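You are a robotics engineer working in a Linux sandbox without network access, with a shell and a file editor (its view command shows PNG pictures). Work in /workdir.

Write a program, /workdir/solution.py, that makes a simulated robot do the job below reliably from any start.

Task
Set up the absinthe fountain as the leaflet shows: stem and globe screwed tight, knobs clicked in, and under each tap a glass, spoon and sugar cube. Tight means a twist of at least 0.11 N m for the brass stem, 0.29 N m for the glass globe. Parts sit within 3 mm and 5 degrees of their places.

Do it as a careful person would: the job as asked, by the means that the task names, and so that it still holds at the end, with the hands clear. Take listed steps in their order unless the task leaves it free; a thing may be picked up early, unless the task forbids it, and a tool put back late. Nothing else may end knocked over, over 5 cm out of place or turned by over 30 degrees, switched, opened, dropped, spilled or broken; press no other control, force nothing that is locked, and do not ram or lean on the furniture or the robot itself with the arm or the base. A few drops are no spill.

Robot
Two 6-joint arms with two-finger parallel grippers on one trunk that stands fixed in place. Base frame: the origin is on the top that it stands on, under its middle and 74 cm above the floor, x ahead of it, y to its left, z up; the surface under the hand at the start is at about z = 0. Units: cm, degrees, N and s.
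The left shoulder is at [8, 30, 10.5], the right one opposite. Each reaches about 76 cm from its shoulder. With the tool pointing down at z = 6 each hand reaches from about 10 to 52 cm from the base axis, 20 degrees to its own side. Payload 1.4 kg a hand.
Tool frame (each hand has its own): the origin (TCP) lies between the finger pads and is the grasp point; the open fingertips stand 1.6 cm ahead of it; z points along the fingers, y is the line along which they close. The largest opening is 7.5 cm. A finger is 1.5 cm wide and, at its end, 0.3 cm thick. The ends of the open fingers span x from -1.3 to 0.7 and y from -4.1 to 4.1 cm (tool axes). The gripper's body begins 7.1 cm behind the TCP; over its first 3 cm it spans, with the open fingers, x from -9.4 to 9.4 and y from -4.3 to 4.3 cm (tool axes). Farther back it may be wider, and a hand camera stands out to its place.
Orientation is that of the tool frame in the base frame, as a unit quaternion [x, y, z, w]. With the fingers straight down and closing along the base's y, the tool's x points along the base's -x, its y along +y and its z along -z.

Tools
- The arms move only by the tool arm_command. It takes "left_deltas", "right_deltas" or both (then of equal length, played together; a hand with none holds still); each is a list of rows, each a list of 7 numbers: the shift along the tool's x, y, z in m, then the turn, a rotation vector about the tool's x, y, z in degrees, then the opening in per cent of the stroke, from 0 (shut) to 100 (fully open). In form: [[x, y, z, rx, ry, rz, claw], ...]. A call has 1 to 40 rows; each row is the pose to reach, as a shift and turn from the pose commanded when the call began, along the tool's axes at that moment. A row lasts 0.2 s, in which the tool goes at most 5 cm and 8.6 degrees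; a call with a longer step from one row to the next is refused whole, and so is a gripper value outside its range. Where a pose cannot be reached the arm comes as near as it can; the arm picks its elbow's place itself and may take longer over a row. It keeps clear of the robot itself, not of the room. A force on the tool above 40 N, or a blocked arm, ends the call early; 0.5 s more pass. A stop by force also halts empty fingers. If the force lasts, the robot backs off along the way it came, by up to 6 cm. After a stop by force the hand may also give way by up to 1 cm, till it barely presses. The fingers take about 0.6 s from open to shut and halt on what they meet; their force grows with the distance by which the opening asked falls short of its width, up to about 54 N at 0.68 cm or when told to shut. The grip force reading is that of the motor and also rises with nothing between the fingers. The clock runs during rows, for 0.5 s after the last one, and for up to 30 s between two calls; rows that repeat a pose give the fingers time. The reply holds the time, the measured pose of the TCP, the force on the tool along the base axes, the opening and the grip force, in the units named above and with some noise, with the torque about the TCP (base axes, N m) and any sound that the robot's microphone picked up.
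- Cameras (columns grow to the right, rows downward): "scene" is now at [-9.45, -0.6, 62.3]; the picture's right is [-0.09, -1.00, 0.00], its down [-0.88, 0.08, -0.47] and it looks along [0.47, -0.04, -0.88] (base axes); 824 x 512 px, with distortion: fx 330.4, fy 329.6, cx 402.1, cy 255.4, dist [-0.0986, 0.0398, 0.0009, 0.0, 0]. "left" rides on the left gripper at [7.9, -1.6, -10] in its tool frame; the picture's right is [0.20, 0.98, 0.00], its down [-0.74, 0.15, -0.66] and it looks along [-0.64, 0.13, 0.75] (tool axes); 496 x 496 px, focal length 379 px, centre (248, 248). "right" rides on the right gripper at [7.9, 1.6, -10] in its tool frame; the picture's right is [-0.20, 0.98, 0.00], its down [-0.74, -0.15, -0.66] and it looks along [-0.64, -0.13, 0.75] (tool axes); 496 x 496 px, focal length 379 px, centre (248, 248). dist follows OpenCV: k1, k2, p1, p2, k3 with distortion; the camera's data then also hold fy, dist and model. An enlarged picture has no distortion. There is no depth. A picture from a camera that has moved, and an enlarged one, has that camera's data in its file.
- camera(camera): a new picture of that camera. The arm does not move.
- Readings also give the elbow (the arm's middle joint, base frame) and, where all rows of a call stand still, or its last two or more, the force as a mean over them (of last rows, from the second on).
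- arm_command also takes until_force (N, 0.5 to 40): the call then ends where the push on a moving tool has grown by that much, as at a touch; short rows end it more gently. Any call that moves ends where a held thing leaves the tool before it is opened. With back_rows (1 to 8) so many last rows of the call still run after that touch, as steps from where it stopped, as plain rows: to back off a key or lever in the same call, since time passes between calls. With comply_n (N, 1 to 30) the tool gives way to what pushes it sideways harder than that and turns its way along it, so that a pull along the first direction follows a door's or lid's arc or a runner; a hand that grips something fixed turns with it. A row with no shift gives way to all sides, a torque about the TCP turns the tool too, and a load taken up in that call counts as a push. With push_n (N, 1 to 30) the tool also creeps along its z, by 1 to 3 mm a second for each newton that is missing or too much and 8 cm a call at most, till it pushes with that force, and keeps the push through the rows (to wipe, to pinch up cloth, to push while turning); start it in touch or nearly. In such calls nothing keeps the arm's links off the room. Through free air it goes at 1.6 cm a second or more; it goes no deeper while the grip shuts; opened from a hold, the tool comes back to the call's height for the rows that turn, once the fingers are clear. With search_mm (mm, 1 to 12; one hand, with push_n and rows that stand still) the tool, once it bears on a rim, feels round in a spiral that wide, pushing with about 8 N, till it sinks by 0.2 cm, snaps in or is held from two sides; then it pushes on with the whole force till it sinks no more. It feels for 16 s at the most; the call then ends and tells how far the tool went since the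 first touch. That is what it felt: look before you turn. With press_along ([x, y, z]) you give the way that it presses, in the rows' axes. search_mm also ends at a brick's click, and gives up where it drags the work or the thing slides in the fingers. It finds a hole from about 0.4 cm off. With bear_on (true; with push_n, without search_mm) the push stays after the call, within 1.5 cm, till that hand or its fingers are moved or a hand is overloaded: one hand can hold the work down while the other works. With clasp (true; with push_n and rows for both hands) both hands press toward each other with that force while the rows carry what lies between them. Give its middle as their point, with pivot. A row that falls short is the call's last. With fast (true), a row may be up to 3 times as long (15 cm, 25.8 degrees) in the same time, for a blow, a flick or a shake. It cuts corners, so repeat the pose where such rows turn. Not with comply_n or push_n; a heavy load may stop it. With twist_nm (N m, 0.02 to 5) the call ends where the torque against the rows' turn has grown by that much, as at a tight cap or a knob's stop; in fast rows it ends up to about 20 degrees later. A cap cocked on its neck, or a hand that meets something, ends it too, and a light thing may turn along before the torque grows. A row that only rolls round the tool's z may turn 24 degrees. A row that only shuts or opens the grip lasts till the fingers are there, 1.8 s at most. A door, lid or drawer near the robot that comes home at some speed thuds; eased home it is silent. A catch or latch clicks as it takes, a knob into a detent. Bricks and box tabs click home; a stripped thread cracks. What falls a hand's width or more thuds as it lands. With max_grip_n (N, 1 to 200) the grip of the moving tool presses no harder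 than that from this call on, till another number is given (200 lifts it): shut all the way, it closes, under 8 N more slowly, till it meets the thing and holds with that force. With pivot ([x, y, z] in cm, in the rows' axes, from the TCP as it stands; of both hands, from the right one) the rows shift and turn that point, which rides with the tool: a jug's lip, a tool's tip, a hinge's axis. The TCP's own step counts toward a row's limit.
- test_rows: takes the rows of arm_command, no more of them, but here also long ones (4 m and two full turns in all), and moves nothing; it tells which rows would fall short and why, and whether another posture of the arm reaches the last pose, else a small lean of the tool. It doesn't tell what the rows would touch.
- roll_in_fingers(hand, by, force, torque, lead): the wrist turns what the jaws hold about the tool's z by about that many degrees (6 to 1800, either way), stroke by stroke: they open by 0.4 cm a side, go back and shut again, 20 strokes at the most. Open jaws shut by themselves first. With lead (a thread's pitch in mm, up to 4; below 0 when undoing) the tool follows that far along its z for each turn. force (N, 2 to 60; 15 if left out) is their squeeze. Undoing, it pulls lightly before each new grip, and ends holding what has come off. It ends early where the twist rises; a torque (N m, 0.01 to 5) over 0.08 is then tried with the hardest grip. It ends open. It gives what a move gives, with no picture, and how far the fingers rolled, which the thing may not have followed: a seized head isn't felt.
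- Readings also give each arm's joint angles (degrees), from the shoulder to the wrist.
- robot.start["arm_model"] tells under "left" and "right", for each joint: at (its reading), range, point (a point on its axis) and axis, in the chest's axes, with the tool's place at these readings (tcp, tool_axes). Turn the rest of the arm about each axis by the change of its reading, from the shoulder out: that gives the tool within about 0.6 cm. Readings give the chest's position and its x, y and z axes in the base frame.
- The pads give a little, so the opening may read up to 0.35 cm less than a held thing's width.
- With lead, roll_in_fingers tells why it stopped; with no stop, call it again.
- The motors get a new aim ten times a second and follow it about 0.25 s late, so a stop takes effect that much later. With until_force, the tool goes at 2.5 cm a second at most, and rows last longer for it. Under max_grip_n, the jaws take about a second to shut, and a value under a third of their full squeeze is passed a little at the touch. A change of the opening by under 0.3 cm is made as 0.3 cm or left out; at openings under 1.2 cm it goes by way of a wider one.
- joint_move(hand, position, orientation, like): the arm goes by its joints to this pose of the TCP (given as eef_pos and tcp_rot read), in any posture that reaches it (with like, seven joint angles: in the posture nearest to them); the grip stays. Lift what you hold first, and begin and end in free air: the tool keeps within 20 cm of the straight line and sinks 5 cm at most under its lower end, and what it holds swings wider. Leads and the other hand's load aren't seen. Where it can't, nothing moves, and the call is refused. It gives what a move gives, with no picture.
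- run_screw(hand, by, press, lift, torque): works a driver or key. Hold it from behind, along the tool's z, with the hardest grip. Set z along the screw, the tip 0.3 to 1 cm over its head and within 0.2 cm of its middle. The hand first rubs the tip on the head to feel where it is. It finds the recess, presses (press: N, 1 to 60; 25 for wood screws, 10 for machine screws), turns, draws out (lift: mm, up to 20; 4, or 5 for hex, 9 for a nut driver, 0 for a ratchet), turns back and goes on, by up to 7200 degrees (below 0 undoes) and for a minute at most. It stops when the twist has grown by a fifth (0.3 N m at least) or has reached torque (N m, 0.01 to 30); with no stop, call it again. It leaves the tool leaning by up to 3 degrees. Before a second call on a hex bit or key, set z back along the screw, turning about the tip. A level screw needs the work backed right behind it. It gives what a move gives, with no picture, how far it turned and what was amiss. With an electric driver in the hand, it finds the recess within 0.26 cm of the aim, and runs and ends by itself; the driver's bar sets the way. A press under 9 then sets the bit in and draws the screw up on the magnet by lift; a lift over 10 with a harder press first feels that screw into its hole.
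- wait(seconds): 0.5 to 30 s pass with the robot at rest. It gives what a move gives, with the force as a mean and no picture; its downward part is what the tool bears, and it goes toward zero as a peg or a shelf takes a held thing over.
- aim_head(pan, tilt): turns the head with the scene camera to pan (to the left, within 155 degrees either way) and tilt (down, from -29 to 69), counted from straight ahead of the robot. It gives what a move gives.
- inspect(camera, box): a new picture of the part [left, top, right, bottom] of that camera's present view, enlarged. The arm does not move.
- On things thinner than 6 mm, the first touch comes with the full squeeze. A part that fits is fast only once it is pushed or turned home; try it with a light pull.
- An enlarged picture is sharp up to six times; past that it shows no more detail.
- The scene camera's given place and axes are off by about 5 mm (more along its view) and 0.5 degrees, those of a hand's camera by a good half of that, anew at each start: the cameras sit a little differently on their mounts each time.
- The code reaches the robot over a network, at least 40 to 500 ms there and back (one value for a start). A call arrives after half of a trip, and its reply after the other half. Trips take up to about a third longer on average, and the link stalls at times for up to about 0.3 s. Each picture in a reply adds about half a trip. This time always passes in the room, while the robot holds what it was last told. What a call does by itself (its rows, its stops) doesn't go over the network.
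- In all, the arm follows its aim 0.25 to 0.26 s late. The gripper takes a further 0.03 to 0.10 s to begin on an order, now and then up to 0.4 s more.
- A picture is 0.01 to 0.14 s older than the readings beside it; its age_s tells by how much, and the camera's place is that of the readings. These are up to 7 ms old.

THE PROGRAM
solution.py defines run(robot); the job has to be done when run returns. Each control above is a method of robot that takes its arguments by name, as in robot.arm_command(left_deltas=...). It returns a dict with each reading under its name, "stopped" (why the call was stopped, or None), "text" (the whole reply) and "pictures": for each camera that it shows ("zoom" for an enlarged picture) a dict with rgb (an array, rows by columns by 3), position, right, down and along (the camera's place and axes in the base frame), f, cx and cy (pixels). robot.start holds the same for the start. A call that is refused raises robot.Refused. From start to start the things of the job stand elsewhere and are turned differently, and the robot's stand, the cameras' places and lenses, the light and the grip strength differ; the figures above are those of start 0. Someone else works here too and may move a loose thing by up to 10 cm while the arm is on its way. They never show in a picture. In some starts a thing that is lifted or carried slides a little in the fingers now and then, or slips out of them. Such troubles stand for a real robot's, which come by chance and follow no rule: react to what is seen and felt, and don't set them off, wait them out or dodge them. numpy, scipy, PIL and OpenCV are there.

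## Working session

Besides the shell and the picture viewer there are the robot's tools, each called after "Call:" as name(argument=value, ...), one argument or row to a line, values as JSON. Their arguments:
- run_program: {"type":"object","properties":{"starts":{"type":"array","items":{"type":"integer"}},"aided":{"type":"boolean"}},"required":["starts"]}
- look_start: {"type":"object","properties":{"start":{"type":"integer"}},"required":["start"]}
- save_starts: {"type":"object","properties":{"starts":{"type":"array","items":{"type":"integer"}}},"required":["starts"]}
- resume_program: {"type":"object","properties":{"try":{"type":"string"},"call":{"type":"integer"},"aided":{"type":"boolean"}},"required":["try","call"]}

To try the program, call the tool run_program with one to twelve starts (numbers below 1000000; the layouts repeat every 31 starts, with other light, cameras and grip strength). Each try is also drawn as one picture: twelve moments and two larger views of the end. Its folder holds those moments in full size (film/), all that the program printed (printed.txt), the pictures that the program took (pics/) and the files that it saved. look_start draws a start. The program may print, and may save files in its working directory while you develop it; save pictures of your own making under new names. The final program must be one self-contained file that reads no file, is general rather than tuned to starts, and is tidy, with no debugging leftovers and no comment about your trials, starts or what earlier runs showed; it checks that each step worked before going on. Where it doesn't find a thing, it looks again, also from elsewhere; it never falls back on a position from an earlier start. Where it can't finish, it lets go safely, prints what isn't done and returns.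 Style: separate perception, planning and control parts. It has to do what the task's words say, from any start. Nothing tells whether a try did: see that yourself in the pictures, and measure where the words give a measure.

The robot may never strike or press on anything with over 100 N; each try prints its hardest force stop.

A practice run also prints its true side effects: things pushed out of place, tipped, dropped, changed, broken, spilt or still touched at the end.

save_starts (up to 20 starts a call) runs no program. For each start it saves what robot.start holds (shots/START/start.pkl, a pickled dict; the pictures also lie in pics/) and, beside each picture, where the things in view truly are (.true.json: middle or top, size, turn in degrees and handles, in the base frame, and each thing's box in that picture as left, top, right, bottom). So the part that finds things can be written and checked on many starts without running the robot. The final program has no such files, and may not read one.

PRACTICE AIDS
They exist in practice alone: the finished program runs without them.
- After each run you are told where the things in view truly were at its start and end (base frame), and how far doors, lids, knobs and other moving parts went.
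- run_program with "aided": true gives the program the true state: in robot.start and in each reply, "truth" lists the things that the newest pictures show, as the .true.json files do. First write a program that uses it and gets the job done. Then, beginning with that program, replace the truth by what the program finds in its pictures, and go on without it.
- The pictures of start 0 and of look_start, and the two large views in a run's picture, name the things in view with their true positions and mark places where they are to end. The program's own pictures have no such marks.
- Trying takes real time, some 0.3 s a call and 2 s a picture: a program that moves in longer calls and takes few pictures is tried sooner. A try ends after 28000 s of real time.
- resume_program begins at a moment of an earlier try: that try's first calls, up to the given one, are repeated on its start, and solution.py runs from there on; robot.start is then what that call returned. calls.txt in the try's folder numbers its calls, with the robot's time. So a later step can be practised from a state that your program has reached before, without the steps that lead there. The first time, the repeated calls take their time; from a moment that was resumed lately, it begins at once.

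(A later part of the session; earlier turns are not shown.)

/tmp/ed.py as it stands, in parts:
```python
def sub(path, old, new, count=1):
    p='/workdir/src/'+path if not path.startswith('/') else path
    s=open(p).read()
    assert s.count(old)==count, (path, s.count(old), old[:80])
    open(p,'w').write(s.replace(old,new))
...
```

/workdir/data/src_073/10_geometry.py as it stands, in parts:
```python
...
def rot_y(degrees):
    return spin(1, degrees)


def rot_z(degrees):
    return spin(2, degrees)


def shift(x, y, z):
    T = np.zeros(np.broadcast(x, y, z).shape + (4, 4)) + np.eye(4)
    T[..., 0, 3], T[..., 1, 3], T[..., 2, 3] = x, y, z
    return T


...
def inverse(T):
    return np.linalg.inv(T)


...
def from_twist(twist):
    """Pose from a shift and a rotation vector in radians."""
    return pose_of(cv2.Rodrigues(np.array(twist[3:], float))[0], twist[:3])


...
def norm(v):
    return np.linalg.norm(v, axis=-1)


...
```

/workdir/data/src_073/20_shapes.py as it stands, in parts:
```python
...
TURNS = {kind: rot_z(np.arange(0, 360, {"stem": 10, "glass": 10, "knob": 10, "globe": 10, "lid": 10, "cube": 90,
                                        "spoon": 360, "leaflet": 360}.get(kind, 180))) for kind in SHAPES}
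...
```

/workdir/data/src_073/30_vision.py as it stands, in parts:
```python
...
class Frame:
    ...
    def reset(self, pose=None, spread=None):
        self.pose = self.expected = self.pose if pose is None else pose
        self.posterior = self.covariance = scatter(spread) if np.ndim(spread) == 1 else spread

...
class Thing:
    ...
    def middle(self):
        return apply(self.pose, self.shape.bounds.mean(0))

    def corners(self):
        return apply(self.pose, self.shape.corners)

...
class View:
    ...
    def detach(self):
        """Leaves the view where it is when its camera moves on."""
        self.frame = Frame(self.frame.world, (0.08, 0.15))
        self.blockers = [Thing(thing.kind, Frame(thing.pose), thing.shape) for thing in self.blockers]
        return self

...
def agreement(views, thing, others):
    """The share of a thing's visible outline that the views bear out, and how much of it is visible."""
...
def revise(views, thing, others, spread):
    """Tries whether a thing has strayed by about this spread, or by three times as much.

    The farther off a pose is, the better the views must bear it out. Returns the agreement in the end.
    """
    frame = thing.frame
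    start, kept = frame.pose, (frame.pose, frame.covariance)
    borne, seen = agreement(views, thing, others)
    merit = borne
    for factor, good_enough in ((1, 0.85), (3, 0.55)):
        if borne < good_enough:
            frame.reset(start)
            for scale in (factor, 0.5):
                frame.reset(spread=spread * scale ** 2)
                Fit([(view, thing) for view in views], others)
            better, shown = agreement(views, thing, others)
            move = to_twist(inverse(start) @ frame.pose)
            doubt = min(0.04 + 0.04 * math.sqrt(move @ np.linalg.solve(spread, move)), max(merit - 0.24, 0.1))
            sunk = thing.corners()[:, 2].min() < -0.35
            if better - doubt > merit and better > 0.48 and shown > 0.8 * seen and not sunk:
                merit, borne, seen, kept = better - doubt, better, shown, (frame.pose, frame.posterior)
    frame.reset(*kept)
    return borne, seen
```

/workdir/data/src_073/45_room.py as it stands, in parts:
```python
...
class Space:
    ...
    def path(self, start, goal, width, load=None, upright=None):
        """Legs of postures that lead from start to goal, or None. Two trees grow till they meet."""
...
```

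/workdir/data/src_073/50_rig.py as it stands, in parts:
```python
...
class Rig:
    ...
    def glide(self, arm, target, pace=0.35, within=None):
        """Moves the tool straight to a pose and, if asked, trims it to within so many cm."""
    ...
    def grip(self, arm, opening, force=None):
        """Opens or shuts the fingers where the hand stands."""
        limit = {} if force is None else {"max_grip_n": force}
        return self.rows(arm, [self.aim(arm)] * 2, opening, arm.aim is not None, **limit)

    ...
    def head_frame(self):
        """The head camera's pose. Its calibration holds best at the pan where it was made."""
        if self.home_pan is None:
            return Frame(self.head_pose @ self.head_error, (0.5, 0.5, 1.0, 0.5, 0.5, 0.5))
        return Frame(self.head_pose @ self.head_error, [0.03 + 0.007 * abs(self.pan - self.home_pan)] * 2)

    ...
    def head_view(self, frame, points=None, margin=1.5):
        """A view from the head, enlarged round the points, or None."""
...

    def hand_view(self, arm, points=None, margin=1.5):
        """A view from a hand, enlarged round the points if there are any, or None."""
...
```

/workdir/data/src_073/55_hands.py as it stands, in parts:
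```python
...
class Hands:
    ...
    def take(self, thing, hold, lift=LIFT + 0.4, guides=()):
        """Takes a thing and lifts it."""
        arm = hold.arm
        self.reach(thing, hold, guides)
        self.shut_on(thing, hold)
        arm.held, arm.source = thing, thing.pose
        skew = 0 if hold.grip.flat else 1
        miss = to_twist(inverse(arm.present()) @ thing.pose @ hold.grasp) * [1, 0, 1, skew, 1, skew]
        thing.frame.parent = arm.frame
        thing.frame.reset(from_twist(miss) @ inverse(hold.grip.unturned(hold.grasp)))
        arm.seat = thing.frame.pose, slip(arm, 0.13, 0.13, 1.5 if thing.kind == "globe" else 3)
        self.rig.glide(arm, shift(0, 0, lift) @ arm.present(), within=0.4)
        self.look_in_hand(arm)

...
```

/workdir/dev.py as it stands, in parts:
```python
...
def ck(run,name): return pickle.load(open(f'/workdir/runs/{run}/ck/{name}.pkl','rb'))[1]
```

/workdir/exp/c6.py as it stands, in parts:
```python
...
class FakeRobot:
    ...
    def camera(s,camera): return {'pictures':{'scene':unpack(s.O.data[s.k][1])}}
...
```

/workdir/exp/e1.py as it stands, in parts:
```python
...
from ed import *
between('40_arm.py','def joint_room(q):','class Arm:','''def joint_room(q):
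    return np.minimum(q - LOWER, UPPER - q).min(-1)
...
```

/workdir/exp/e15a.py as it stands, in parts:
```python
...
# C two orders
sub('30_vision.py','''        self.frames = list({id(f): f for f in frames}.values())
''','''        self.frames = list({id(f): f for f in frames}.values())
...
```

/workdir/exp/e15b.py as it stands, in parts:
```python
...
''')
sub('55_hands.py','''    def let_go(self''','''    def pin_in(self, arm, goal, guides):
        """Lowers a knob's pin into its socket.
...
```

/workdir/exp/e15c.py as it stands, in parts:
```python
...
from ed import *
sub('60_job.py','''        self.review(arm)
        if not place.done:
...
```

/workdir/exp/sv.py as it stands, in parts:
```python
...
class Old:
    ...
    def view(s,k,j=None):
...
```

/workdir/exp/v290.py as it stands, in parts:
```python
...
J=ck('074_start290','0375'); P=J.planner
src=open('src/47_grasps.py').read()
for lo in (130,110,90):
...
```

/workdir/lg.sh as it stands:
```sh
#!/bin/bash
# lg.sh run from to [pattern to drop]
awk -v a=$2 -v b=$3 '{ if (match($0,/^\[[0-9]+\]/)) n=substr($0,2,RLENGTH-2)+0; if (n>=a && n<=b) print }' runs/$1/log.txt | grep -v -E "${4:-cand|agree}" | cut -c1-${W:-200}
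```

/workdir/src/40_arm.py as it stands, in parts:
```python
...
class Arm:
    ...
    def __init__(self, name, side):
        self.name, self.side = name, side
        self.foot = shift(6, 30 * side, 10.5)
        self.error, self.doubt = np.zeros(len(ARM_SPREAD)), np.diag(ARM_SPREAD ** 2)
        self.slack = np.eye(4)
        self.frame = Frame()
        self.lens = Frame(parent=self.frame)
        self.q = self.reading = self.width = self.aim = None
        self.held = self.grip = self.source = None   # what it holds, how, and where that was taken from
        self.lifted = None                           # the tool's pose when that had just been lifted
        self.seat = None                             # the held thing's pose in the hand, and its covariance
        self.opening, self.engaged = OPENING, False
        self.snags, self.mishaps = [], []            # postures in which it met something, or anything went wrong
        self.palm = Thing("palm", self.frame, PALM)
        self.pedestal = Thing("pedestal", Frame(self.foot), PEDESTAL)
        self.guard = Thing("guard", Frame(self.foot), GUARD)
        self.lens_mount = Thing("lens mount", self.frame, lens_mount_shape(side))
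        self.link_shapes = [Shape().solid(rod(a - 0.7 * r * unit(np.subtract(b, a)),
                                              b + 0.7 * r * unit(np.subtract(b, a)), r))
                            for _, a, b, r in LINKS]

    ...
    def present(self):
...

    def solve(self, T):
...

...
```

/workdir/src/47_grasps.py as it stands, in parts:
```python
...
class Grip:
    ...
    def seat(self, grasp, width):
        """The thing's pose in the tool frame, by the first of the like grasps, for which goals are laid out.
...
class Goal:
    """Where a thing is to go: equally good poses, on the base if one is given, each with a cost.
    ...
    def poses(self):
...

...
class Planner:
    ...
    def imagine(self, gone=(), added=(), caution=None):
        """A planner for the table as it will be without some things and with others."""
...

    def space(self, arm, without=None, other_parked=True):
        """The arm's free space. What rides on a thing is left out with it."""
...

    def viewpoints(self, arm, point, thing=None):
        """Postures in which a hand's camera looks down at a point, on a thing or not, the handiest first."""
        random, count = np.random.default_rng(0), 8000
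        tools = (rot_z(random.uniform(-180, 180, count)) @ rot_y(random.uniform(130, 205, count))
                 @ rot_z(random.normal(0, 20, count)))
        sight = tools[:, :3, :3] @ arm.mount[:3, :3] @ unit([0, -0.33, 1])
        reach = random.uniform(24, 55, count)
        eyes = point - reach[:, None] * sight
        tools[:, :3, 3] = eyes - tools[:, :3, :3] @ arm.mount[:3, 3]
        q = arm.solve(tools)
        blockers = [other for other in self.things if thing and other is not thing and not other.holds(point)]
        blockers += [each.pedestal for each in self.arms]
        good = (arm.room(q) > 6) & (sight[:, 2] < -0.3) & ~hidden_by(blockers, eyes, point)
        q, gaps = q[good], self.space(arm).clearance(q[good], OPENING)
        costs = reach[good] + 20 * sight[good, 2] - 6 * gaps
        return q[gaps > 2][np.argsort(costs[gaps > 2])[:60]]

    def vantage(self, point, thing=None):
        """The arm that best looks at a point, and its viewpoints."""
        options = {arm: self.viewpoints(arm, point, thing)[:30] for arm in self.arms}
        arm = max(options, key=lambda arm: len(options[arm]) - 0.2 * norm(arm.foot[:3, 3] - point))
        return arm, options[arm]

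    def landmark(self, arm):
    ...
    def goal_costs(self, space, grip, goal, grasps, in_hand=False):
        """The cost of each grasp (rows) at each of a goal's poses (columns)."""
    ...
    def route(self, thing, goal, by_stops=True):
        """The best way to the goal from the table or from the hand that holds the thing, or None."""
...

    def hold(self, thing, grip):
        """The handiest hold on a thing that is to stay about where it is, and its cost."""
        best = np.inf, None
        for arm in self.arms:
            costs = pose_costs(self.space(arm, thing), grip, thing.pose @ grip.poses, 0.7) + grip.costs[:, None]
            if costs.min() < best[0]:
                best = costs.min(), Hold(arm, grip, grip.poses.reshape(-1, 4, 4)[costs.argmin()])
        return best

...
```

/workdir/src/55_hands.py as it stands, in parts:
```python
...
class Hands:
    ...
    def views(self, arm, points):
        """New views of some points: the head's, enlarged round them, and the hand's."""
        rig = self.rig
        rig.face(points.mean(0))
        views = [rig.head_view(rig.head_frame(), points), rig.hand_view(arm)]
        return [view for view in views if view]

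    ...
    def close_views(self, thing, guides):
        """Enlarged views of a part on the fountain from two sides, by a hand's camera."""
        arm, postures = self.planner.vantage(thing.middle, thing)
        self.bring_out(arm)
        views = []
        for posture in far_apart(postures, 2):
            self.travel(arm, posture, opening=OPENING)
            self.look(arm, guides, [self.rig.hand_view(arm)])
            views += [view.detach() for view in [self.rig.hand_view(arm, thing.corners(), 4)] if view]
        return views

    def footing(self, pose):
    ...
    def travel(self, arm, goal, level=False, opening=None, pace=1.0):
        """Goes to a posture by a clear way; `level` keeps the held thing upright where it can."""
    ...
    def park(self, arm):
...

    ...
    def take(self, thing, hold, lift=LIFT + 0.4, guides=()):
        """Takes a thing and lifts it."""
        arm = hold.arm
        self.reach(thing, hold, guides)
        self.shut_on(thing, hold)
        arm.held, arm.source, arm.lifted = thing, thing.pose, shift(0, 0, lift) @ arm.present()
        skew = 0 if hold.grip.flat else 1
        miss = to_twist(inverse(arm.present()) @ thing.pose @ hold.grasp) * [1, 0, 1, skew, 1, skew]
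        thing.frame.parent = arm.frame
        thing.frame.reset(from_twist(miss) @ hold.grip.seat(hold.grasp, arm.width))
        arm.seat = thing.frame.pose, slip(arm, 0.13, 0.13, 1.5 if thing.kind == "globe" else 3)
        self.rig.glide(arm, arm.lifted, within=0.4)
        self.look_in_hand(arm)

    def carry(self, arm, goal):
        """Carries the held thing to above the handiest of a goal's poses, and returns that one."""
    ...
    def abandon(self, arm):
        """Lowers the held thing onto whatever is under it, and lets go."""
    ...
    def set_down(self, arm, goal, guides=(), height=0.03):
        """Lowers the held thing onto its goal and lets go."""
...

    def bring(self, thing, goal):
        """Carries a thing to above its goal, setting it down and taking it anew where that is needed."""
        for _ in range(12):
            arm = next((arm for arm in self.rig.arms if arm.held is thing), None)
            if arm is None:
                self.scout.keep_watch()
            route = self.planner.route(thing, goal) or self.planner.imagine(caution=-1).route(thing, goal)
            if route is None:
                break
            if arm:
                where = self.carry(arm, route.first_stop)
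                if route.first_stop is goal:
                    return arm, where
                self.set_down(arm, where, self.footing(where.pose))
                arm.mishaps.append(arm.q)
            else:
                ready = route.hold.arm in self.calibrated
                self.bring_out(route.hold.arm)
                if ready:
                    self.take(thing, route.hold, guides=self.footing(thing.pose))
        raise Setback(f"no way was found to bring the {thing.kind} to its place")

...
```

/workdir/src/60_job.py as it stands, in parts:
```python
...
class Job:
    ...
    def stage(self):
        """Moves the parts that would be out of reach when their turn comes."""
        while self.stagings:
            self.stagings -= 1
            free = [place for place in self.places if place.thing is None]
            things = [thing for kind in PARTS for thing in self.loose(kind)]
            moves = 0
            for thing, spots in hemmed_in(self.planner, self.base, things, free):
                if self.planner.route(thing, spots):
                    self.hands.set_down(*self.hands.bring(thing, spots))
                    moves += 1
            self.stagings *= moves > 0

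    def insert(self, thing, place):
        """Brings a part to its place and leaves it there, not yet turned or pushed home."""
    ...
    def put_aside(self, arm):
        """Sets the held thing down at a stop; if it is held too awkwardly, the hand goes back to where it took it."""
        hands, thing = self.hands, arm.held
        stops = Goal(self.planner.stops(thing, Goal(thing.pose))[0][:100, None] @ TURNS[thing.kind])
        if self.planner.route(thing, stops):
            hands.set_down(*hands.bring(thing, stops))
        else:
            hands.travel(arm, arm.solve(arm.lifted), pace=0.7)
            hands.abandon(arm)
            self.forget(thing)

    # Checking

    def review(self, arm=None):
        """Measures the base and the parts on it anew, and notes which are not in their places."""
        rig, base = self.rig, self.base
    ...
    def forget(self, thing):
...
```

```bash
cd /workdir && W=170 ./lg.sh 074_start174 55 82 'cand|agree' | head -40; echo; grep -n "fit.* base" runs/074_start172/log.txt | awk '{for(i=1;i<=NF;i++) if($i=="base"){split($(i+3),a,/[,;]/); if(a[1]>0.3||a[2]>1.5) print}}' | cut -c1-150 | head; W=170 ./lg.sh 074_start171 160 170 'cand|agree|revise' | head -20;  W=170 ./lg.sh 074_start171 343 350 'cand|agree|revise' | tail -14
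```

```text
[58] park left
[58] take stem[ 16.5 -24.3   1.5] right tilt 90 at [-1.1  0.2  7.3]
[58] reach stem[ 16.5 -24.3   1.5] right tilt 90 at [-1.1  0.2  7.3] 
[61]    fit 0.4s stem 0.76/0.84 mv 0.02,0.1; tool [-0.14  0.23  0.1  -0.2  -0.2  -0.32]
[67]    width 2.44
[70]    fit 0.2s stem 0.84 mv 0.13,0.2;
[70]    fit 0.3s stem 0.82/0.84 mv 0.06,0.3; tool [-0.05  0.05 -0.   -0.01 -0.06 -0.01]
[70]     revise stem 0.84 seen 1.35   w 2.44
[70] carry right goal[ 22.  -16.9   1.6]
[71] set_down right goal[ 22.  -16.9   1.6] 
[71] line_up right goal[ 22.  -16.9   1.6] 0.70  0.40
[73]    fit 0.1s stem 0.82 mv 0.02,0.2;
[73]    fit 0.3s stem 0.83/0.82 mv 0.23,0.3; tool [-0.05 -0.15  0.05  0.03 -0.02 -0.19]
[73]     revise stem 0.84 seen 1.32   w 2.42
[74]       OFF [-0.11  0.02  1.12] dq [ 0.1 -1.3 -1.9  3.   0.  -0.1] stem
[77] stopped: stopped in row 2 (right hand): the force on the tool passed its limit at 45 N (the readings are from after the stop); the commanded pose is now the measured
[77]   ^ Setback at fill>insert>bring>set_down>line_up>glide>_rows>rows
[77] SETBACK the right arm met something
[77] rise right 3.00
[80]    fit 0.2s stem 0.83 mv 0.17,0.3;
[80]    fit 0.4s stem 0.81/0.83 mv 0.18,0.4; tool [-0.08 -0.02  0.06 -0.    0.24 -0.02]
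[80]     revise stem 0.83 seen 1.37   w 2.44
[80] == PLACE stem cpu 94
[80] carry right goal[ 18.  -24.9   1.6]
[81] set_down right goal[ 18.  -24.9   1.6] 
[81] line_up right goal[ 18.  -24.9   1.6] 0.70  0.40

2:[10]    fit 0.3s base 0.83 mv 0.35,0.5;
1360:[774]    fit 2.5s base 0.00/0.00 mv 2.05,11.5; stem 0.00/0.00 mv 2.06,11.5; glass 0.61/0.00 mv 0.94,11.5; glass 0.00/0.00 mv 3.91,11.5; spoon 0.0
1363:[774]    fit 2.1s base 0.00/0.00 mv 2.05,11.5; stem 0.00/0.00 mv 2.06,11.5; glass 0.00/0.61 mv 0.95,11.5; glass 0.00/0.00 mv 3.91,11.5; spoon 0.0
[162]    fit 0.7s base 0.78/0.80 mv 0.03,0.1; stem 0.68/0.85 mv 0.04,0.1; tool [ 0.13  0.08 -0.03 -0.05 -0.    0.05]
[162]
        REVIEW
        stem [-0.03 -0.    0.04]0.2
[162] == PLACE glass cpu 58
[166] park right
[166]   ^ Setback at fill>insert>bring>bring_out>park>travel
[166] SETBACK the right arm has no clear way
[166] rise right 3.00
[168]    fit 0.3s base 0.81 mv 0.01,0.1; stem 0.72 mv 0.03,0.1;
[168]
        REVIEW
        stem [-0.03 -0.    0.07]0.2
[168] == PLACE glass cpu 77
[346] SETBACK the right arm fell short
[346] rise right 3.00
[348]    fit 1.2s base 0.84 mv 0.02,0.0; stem 0.70 mv 0.01,0.0; glass 0.56 mv 0.06,0.0; glass 0.67 mv 0.04,0.0; spoon 0.77 mv 0.08,0.1; spoon 0.77 mv 0.10,0.1;
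[348]
        REVIEW
        stem [-0.05 -0.01  0.04]0.2
        glass [-0.04 -0.02  0.  ]0.2
        glass [-0.06 -0.01  0.02]0.2
        spoon [-0.17  0.03  0.03]0.1
        spoon [-0.05  0.03  0.01]0.4
[348] == PLACE cube cpu 146
[350] park left
[350] take cube[ 46.8 -14.3   1.2] right tilt 12 at [-0.  -0.3  2.4]
[350] reach cube[ 46.8 -14.3   1.2] right tilt 12 at [-0.  -0.3  2.4] 
```

```bash
cd /workdir && cat src/52_scout.py | sed -n 95,185p
```

```text
    def gather(self, sight, kinds, area=REACH, any_way=False):
        """Adds what a sight shows of these kinds. A better match replaces a doubtful one."""
        for kind in kinds:
            count = (PARTS | FURNITURE)[kind]
            for _ in range(count):
                full = len(self.all(kind)) == count
                rival = min(filter(self.is_doubtful, self.all(kind) * full), key=self.scores.get, default=None)
                if full and rival is None:
                    break
                known = [thing for thing in self.things if thing is not rival]
                limits = {"leaflet": ([45, -np.inf], np.inf), "dish": around(self.base.position, 45)}
                score, thing = sight.find(kind, known, np.clip(area, *limits.get(kind, REACH)), any_way)
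                if score < self.scores.get(rival, LEAST[kind] - 0.03 * min(self.fruitless, 4)):
                    break
                self.things[:] = known + [thing]
                self.scores[thing] = score
        self.add_rest(sight)

    def add_rest(self, sight):
        """The spoons hide most of their rest, so it is fitted from where they lie."""
        spoons = self.all("spoon")
        if len(spoons) == 2 and not self.all("rest"):
            pose = pose_of(spoons[0].pose[:3, :3], (spoons[0].position + spoons[1].position) / 2)
            rest = Thing("rest", Frame())
            stand(rest, pose @ shift(0, -1, -REST_HEIGHT) @ rot_z(90), 0.4, 3)
            Fit([(sight.closer(rest)[0], rest)], self.things)
            self.things.append(rest)

    def find_base(self):
        """Finds the base, turns the head to it, and calibrates the head's camera by it."""
        rig, base = self.rig, self.base
        for pan in (0, -50, 50):
            sight = self.head_sight(pan)
            for guess in sightings(sight.view, sight.maps, "base", RESTS["base"], REACH, [POLE], 3):
                rig.aim_head(pan_to(guess.position))
                frame = rig.head_frame()
                if self.fit_base(guess.pose, frame):
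                    rig.head_error, rig.home_pan = inverse(rig.head_pose) @ frame.pose, rig.pan
                    return self.things.append(base)
        raise Setback("the base was not found")

    def follow_base(self, distance):
        """Whether the base is found again within a distance of where it was."""
        base, pose = self.base, self.base.pose
        others = [thing for thing in self.things if not thing.frame.rides_on(base.frame)]
        sight = self.head_sight(self.rig.home_pan)
        guesses = sightings(sight.view, sight.maps, "base", RESTS["base"], around(base.position, distance), others, 3)
        for guess in [guess.pose for guess in guesses] + [pose]:
            guess = min(guess @ TURNS["base"], key=lambda turned: gap(turned, pose)[1])
            if self.fit_base(guess, self.rig.head_frame()):
                return True
        stand(base, pose, 0.01, 0.03)
        return False

    def fit_base(self, pose, frame):
        """Whether the head sees the base at about this pose."""
        base = self.base
        stand(base, pose, 2, 5)
        view = self.rig.head_view(frame, base.corners(), 4)
        supported = view and Fit([(view, base)], self.things).support(base) > 0.6
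        self.fix_base()
        return supported and agreement([view], base, self.things)[1] > 0.45

    def fix_base(self):
        stand(self.base, shift(*self.base.position[:2], 0) @ rot_z(heading(self.base.pose[:3, 0])), 0.01, 0.03)

    def survey(self):
        """Sights toward the base and to both sides of it."""
        return (self.head_sight(pan_to(self.base.position + [0, side, 0])) for side in (0, -45, 45))

    def keep_watch(self):
        """Makes sure that the tall parts on the table have not been moved."""
        tall = [thing for thing in self.things if thing.kind in TALL and thing.frame.parent is None]
        sight = tall and self.head_sight(self.rig.home_pan)
        for thing in tall:
            others = [other for other in self.things if other is not thing]
            if Trace(sight.view, thing, others).visible > 0.8:
                score = sight.examine(Thing(thing.kind, Frame(thing.pose)), others, False)
                if score < 0.5 * self.watched.get(thing, 0):
                    raise Lost(thing)
                self.watched[thing] = score

    def blind_spots(self, near):
        """Spots of the table to show to a hand's camera: those near a point or hidden from the head first."""
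        grid = np.stack(np.meshgrid((16, 32, 48), np.arange(-75, 76, 18) + self.base.position[1], 0), -1).reshape(-1, 3)
        grid = grid[np.abs(grid[:, 1]) < REACH[1, 1] - 10]
        blockers = self.things + [thing for arm in self.rig.arms for thing in arm.parked_body()]
        hidden = np.mean([hidden_by(blockers, grid + [x, y, 1], self.rig.head_pose[:3, 3])
                          for x, y in itertools.product((-6, 0, 6), repeat=2)], 0)
        return grid[np.argsort(norm(grid - near) - 60 * hidden)]
```

```bash
cd /workdir && cat > /tmp/e2.py <<'EOF'
import sys; sys.path.insert(0,'exp')
from ed import *
sub('30_vision.py','''            doubt = min(0.04 + 0.04 * math.sqrt(move @ np.linalg.solve(spread, move)), max(merit - 0.24, 0.1))
            sunk = thing.corners()[:, 2].min() < -0.35
            if better - doubt > merit and better > 0.48 and shown > 0.8 * seen and not sunk:
''','''            spreads = math.sqrt(move @ np.linalg.solve(spread, move))
            doubt, least = min(0.04 + 0.04 * spreads, max(merit - 0.24, 0.1)), 0.48 + 0.01 * min(spreads, 8)
            sunk = thing.corners()[:, 2].min() < -0.35
            if better - doubt > merit and better > least and shown > 0.8 * seen and not sunk:
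''')
sub('40_arm.py','''        self.lifted = None                           # the tool's pose when that had just been lifted
        self.seat = None                             # the held thing's pose in the hand, and its covariance
''','''        self.seat = None                             # the held thing's pose in the hand, and its covariance
        self.first_seat = None                       # that pose as it was taken
''')
sub('55_hands.py','''        arm.held, arm.source, arm.lifted = thing, thing.pose, shift(0, 0, lift) @ arm.present()
''','''        arm.held, arm.source = thing, thing.pose
''')
sub('55_hands.py','''        thing.frame.reset(from_twist(miss) @ hold.grip.seat(hold.grasp, arm.width))
''','''        arm.first_seat = from_twist(miss) @ hold.grip.seat(hold.grasp, arm.width)
        thing.frame.reset(arm.first_seat)
''')
sub('55_hands.py','self.rig.glide(arm, arm.lifted, within=0.4)','self.rig.glide(arm, shift(0, 0, lift) @ arm.present(), within=0.4)')
sub('55_hands.py','self.planner.route(thing, goal) or self.planner.imagine(caution=-1).route(thing, goal)','self.planner.any_route(thing, goal)')
sub('47_grasps.py','''    def hold(self, thing, grip):
''','''    def any_route(self, thing, goal):
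        """A route with the usual margins, or else with narrow ones."""
        return self.route(thing, goal) or self.imagine(caution=-1).route(thing, goal)

    def hold(self, thing, grip):
''')
sub('60_job.py','if self.planner.route(thing, spots):','if self.planner.any_route(thing, spots):')
sub('60_job.py','''        """Sets the held thing down at a stop; if it is held too awkwardly, the hand goes back to where it took it."""
''','''        """Sets the held thing down at a stop. If it seems held too awkwardly for any, it goes by how it was taken."""
''')
sub('60_job.py','''        if self.planner.route(thing, stops):
            hands.set_down(*hands.bring(thing, stops))
        else:
            hands.travel(arm, arm.solve(arm.lifted), pace=0.7)
            hands.abandon(arm)
            self.forget(thing)
''','''        if self.planner.route(thing, stops):
            return hands.set_down(*hands.bring(thing, stops))
        seen = thing.frame.pose
        try:
            thing.frame.reset(arm.first_seat)
            hands.carry(arm, stops)
        finally:
            thing.frame.reset(seen)
        hands.abandon(arm)
        self.forget(thing)
''')
sub('47_grasps.py','''    def viewpoints(self, arm, point, thing=None):
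        """Postures in which a hand's camera looks down at a point, on a thing or not, the handiest first."""
        random, count = np.random.default_rng(0), 8000
        tools = (rot_z(random.uniform(-180, 180, count)) @ rot_y(random.uniform(130, 205, count))
''','''    def viewpoints(self, arm, point, thing=None, pitches=(130, 205)):
        """Postures in which a hand's camera looks down at a point, on a thing or not, the handiest first."""
        random, count = np.random.default_rng(0), 8000
        tools = (rot_z(random.uniform(-180, 180, count)) @ rot_y(random.uniform(*pitches, count))
''')
sub('47_grasps.py','''        """The arm that best looks at a point, and its viewpoints."""
        options = {arm: self.viewpoints(arm, point, thing)[:30] for arm in self.arms}
        arm = max(options, key=lambda arm: len(options[arm]) - 0.2 * norm(arm.foot[:3, 3] - point))
        return arm, options[arm]
''','''        """The arm that best looks at a point, and its viewpoints; flatter ones if it has too few from above."""
        for pitches in ((130, 205), (100, 140)):
            options = [(arm, self.viewpoints(arm, point, thing, pitches)[:30]) for arm in self.arms]
            arm, q = max(options, key=lambda option: (
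                len(option[1]) > 1, len(option[1]) - 0.2 * norm(option[0].foot[:3, 3] - point)))
            if len(q) > 1:
                break
        return arm, q
''')
sub('55_hands.py','''        """Enlarged views of a part on the fountain from two sides, by a hand's camera."""
''','''        """Enlarged views of a part on the fountain by a hand from two sides, and by the head if those show little."""
''')
sub('55_hands.py','''            views += [view.detach() for view in [self.rig.hand_view(arm, thing.corners(), 4)] if view]
        return views
''','''            views.append(self.rig.hand_view(arm, thing.corners(), 4))
            views = [view.detach() for view in views if view]
        if agreement(views, thing, self.things)[1] <= 0.6:
            self.park(arm)
            views += self.views(None, np.vstack([thing.corners(), self.base.corners()]))
        return views
''')
sub('55_hands.py','''        """New views of some points: the head's, enlarged round them, and the hand's."""
''','''        """New views of some points: the head's, enlarged round them, and the hand's if an arm is given."""
''')
sub('55_hands.py','views = [rig.head_view(rig.head_frame(), points), rig.hand_view(arm)]','views = [rig.head_view(rig.head_frame(), points), arm and rig.hand_view(arm)]')
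EOF
python /tmp/e2.py; grep -n -A10 "def detach" src/30_vision.py; grep -n -A22 "^class Frame" src/*.py | head -60
```

```text
104:    def detach(self):
105-        """Leaves the view where it is when its camera moves on."""
106-        self.frame = Frame(self.frame.world, (0.08, 0.15))
107-        self.blockers = [Thing(thing.kind, Frame(thing.pose), thing.shape) for thing in self.blockers]
108-        return self
109-
110-    def project(self, points):
111-        """Pixels and depths of points."""
112-        local = apply(inverse(self.frame.world), points)
113-        depth = local[..., 2]
114-        return self.f * local[..., :2] / np.maximum(depth, 1e-3)[..., None] + self.centre, depth
src/30_vision.py:19:class Frame:
src/30_vision.py-20-    """A pose relative to a parent frame. With a spread (cm and degrees) a fit may change it."""
src/30_vision.py-21-
src/30_vision.py-22-    def __init__(self, pose=np.eye(4), spread=None, parent=None):
src/30_vision.py-23-        self.parent = parent
src/30_vision.py-24-        self.reset(pose, spread)
src/30_vision.py-25-
src/30_vision.py-26-    def reset(self, pose=None, spread=None):
src/30_vision.py-27-        self.pose = self.expected = self.pose if pose is None else pose
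src/30_vision.py-28-        self.posterior = self.covariance = scatter(spread) if np.ndim(spread) == 1 else spread
src/30_vision.py-29-
src/30_vision.py-30-    @property
src/30_vision.py-31-    def world(self):
src/30_vision.py-32-        return self.pose if self.parent is None else self.parent.world @ self.pose
src/30_vision.py-33-
src/30_vision.py-34-    def rides_on(self, frame):
src/30_vision.py-35-        return self is frame or (self.parent is not None and self.parent.rides_on(frame))
src/30_vision.py-36-
src/30_vision.py-37-    def chain(self):
src/30_vision.py-38-        """The frames that a fit may change, from this one up."""
src/30_vision.py-39-        above = self.parent.chain() if self.parent else []
src/30_vision.py-40-        return above if self.covariance is None else [self] + above
src/30_vision.py-41-
```

```bash
cd /workdir && cat > /tmp/e3.py <<'EOF'
import sys; sys.path.insert(0,'exp')
from ed import *
sub('55_hands.py','''            views.append(self.rig.hand_view(arm, thing.corners(), 4))
            views = [view.detach() for view in views if view]
''','''            views += [view.detach() for view in [self.rig.hand_view(arm, thing.corners(), 4)] if view]
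''')
EOF
python /tmp/e3.py; cat > exp/k228b.py <<'EOF'
from dev import *
J=ck('074_start228','0611x'); P=J.planner; arm=J.rig.arms[1]; k=arm.held; grip=arm.grip
g=grip.poses[22,0]; seen=k.frame.pose
stops=Goal(P.stops(k,Goal(k.pose))[0][:100,None]@TURNS['knob'])
for name,pose in (('seen',seen),('taken',grip.seat(g,1.68)),('taken2',grip.seat(grip.poses[23,0],1.68))):
    k.frame.reset(pose); t=time.time()
    costs=P.goal_costs(P.space(arm,k),grip,stops,inverse(pose)[None],True)[0]
    print(name,pose[:3,2],np.isfinite(costs).sum(),costs.min(),stops.poses[costs.argmin()][:3,3],time.time()-t)
J=ck('074_start290','0375'); P=J.planner
for p in J.places:
    if p.thing: a,q=P.vantage(p.thing.middle,p.thing); print(p.kind,p.thing.middle.round(),a.name,len(q))
for z in (13.2,19,31.5): a,q=P.vantage(np.array([13.4,-50,z])); print(z,a.name,len(q))
EOF
./py exp/k228b.py; python build.py exp/hj.py; awk 'length>120{print FILENAME": "FNR}' src/[0-9]*.py; ls runs/074_start290/ck | tr '\n' ' '
```

```text
seen [ 0.43  0.05 -0.9 ] 0 inf [ 23.5  -92.96   0.89] 0.014967918395996094
taken [ 0.79  0.   -0.62] 77 1.497944145013563 [ 26.9  -78.56   0.89] 0.059317827224731445
taken2 [ 0.79 -0.   -0.62] 77 1.4977721411506808 [ 26.9  -78.56   0.89] 0.06125140190124512
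stem [ 23. -50.  12.] right 21
glass [ 13. -50.   7.] right 13
glass [ 33. -50.   7.] right 30
spoon [ 13. -53.  12.] left 12
spoon [ 33. -53.  12.] right 30
13.2 left 4
19 left 2
31.5 right 0
0004.pkl 0110x.pkl 0113.pkl 0123.pkl 0236.pkl 0279.pkl 0310.pkl 0341.pkl 0375.pkl 0432x.pkl 0444.pkl 0506.pkl 0523x.pkl 0555.pkl 0571x.pkl 0591.pkl 0609x.pkl 0628.pkl 0675.pkl 0675x.pkl 0697x.pkl 0729.pkl 0749x.pkl 0781.pkl 0804x.pkl 0832.pkl crash.pkl 
```

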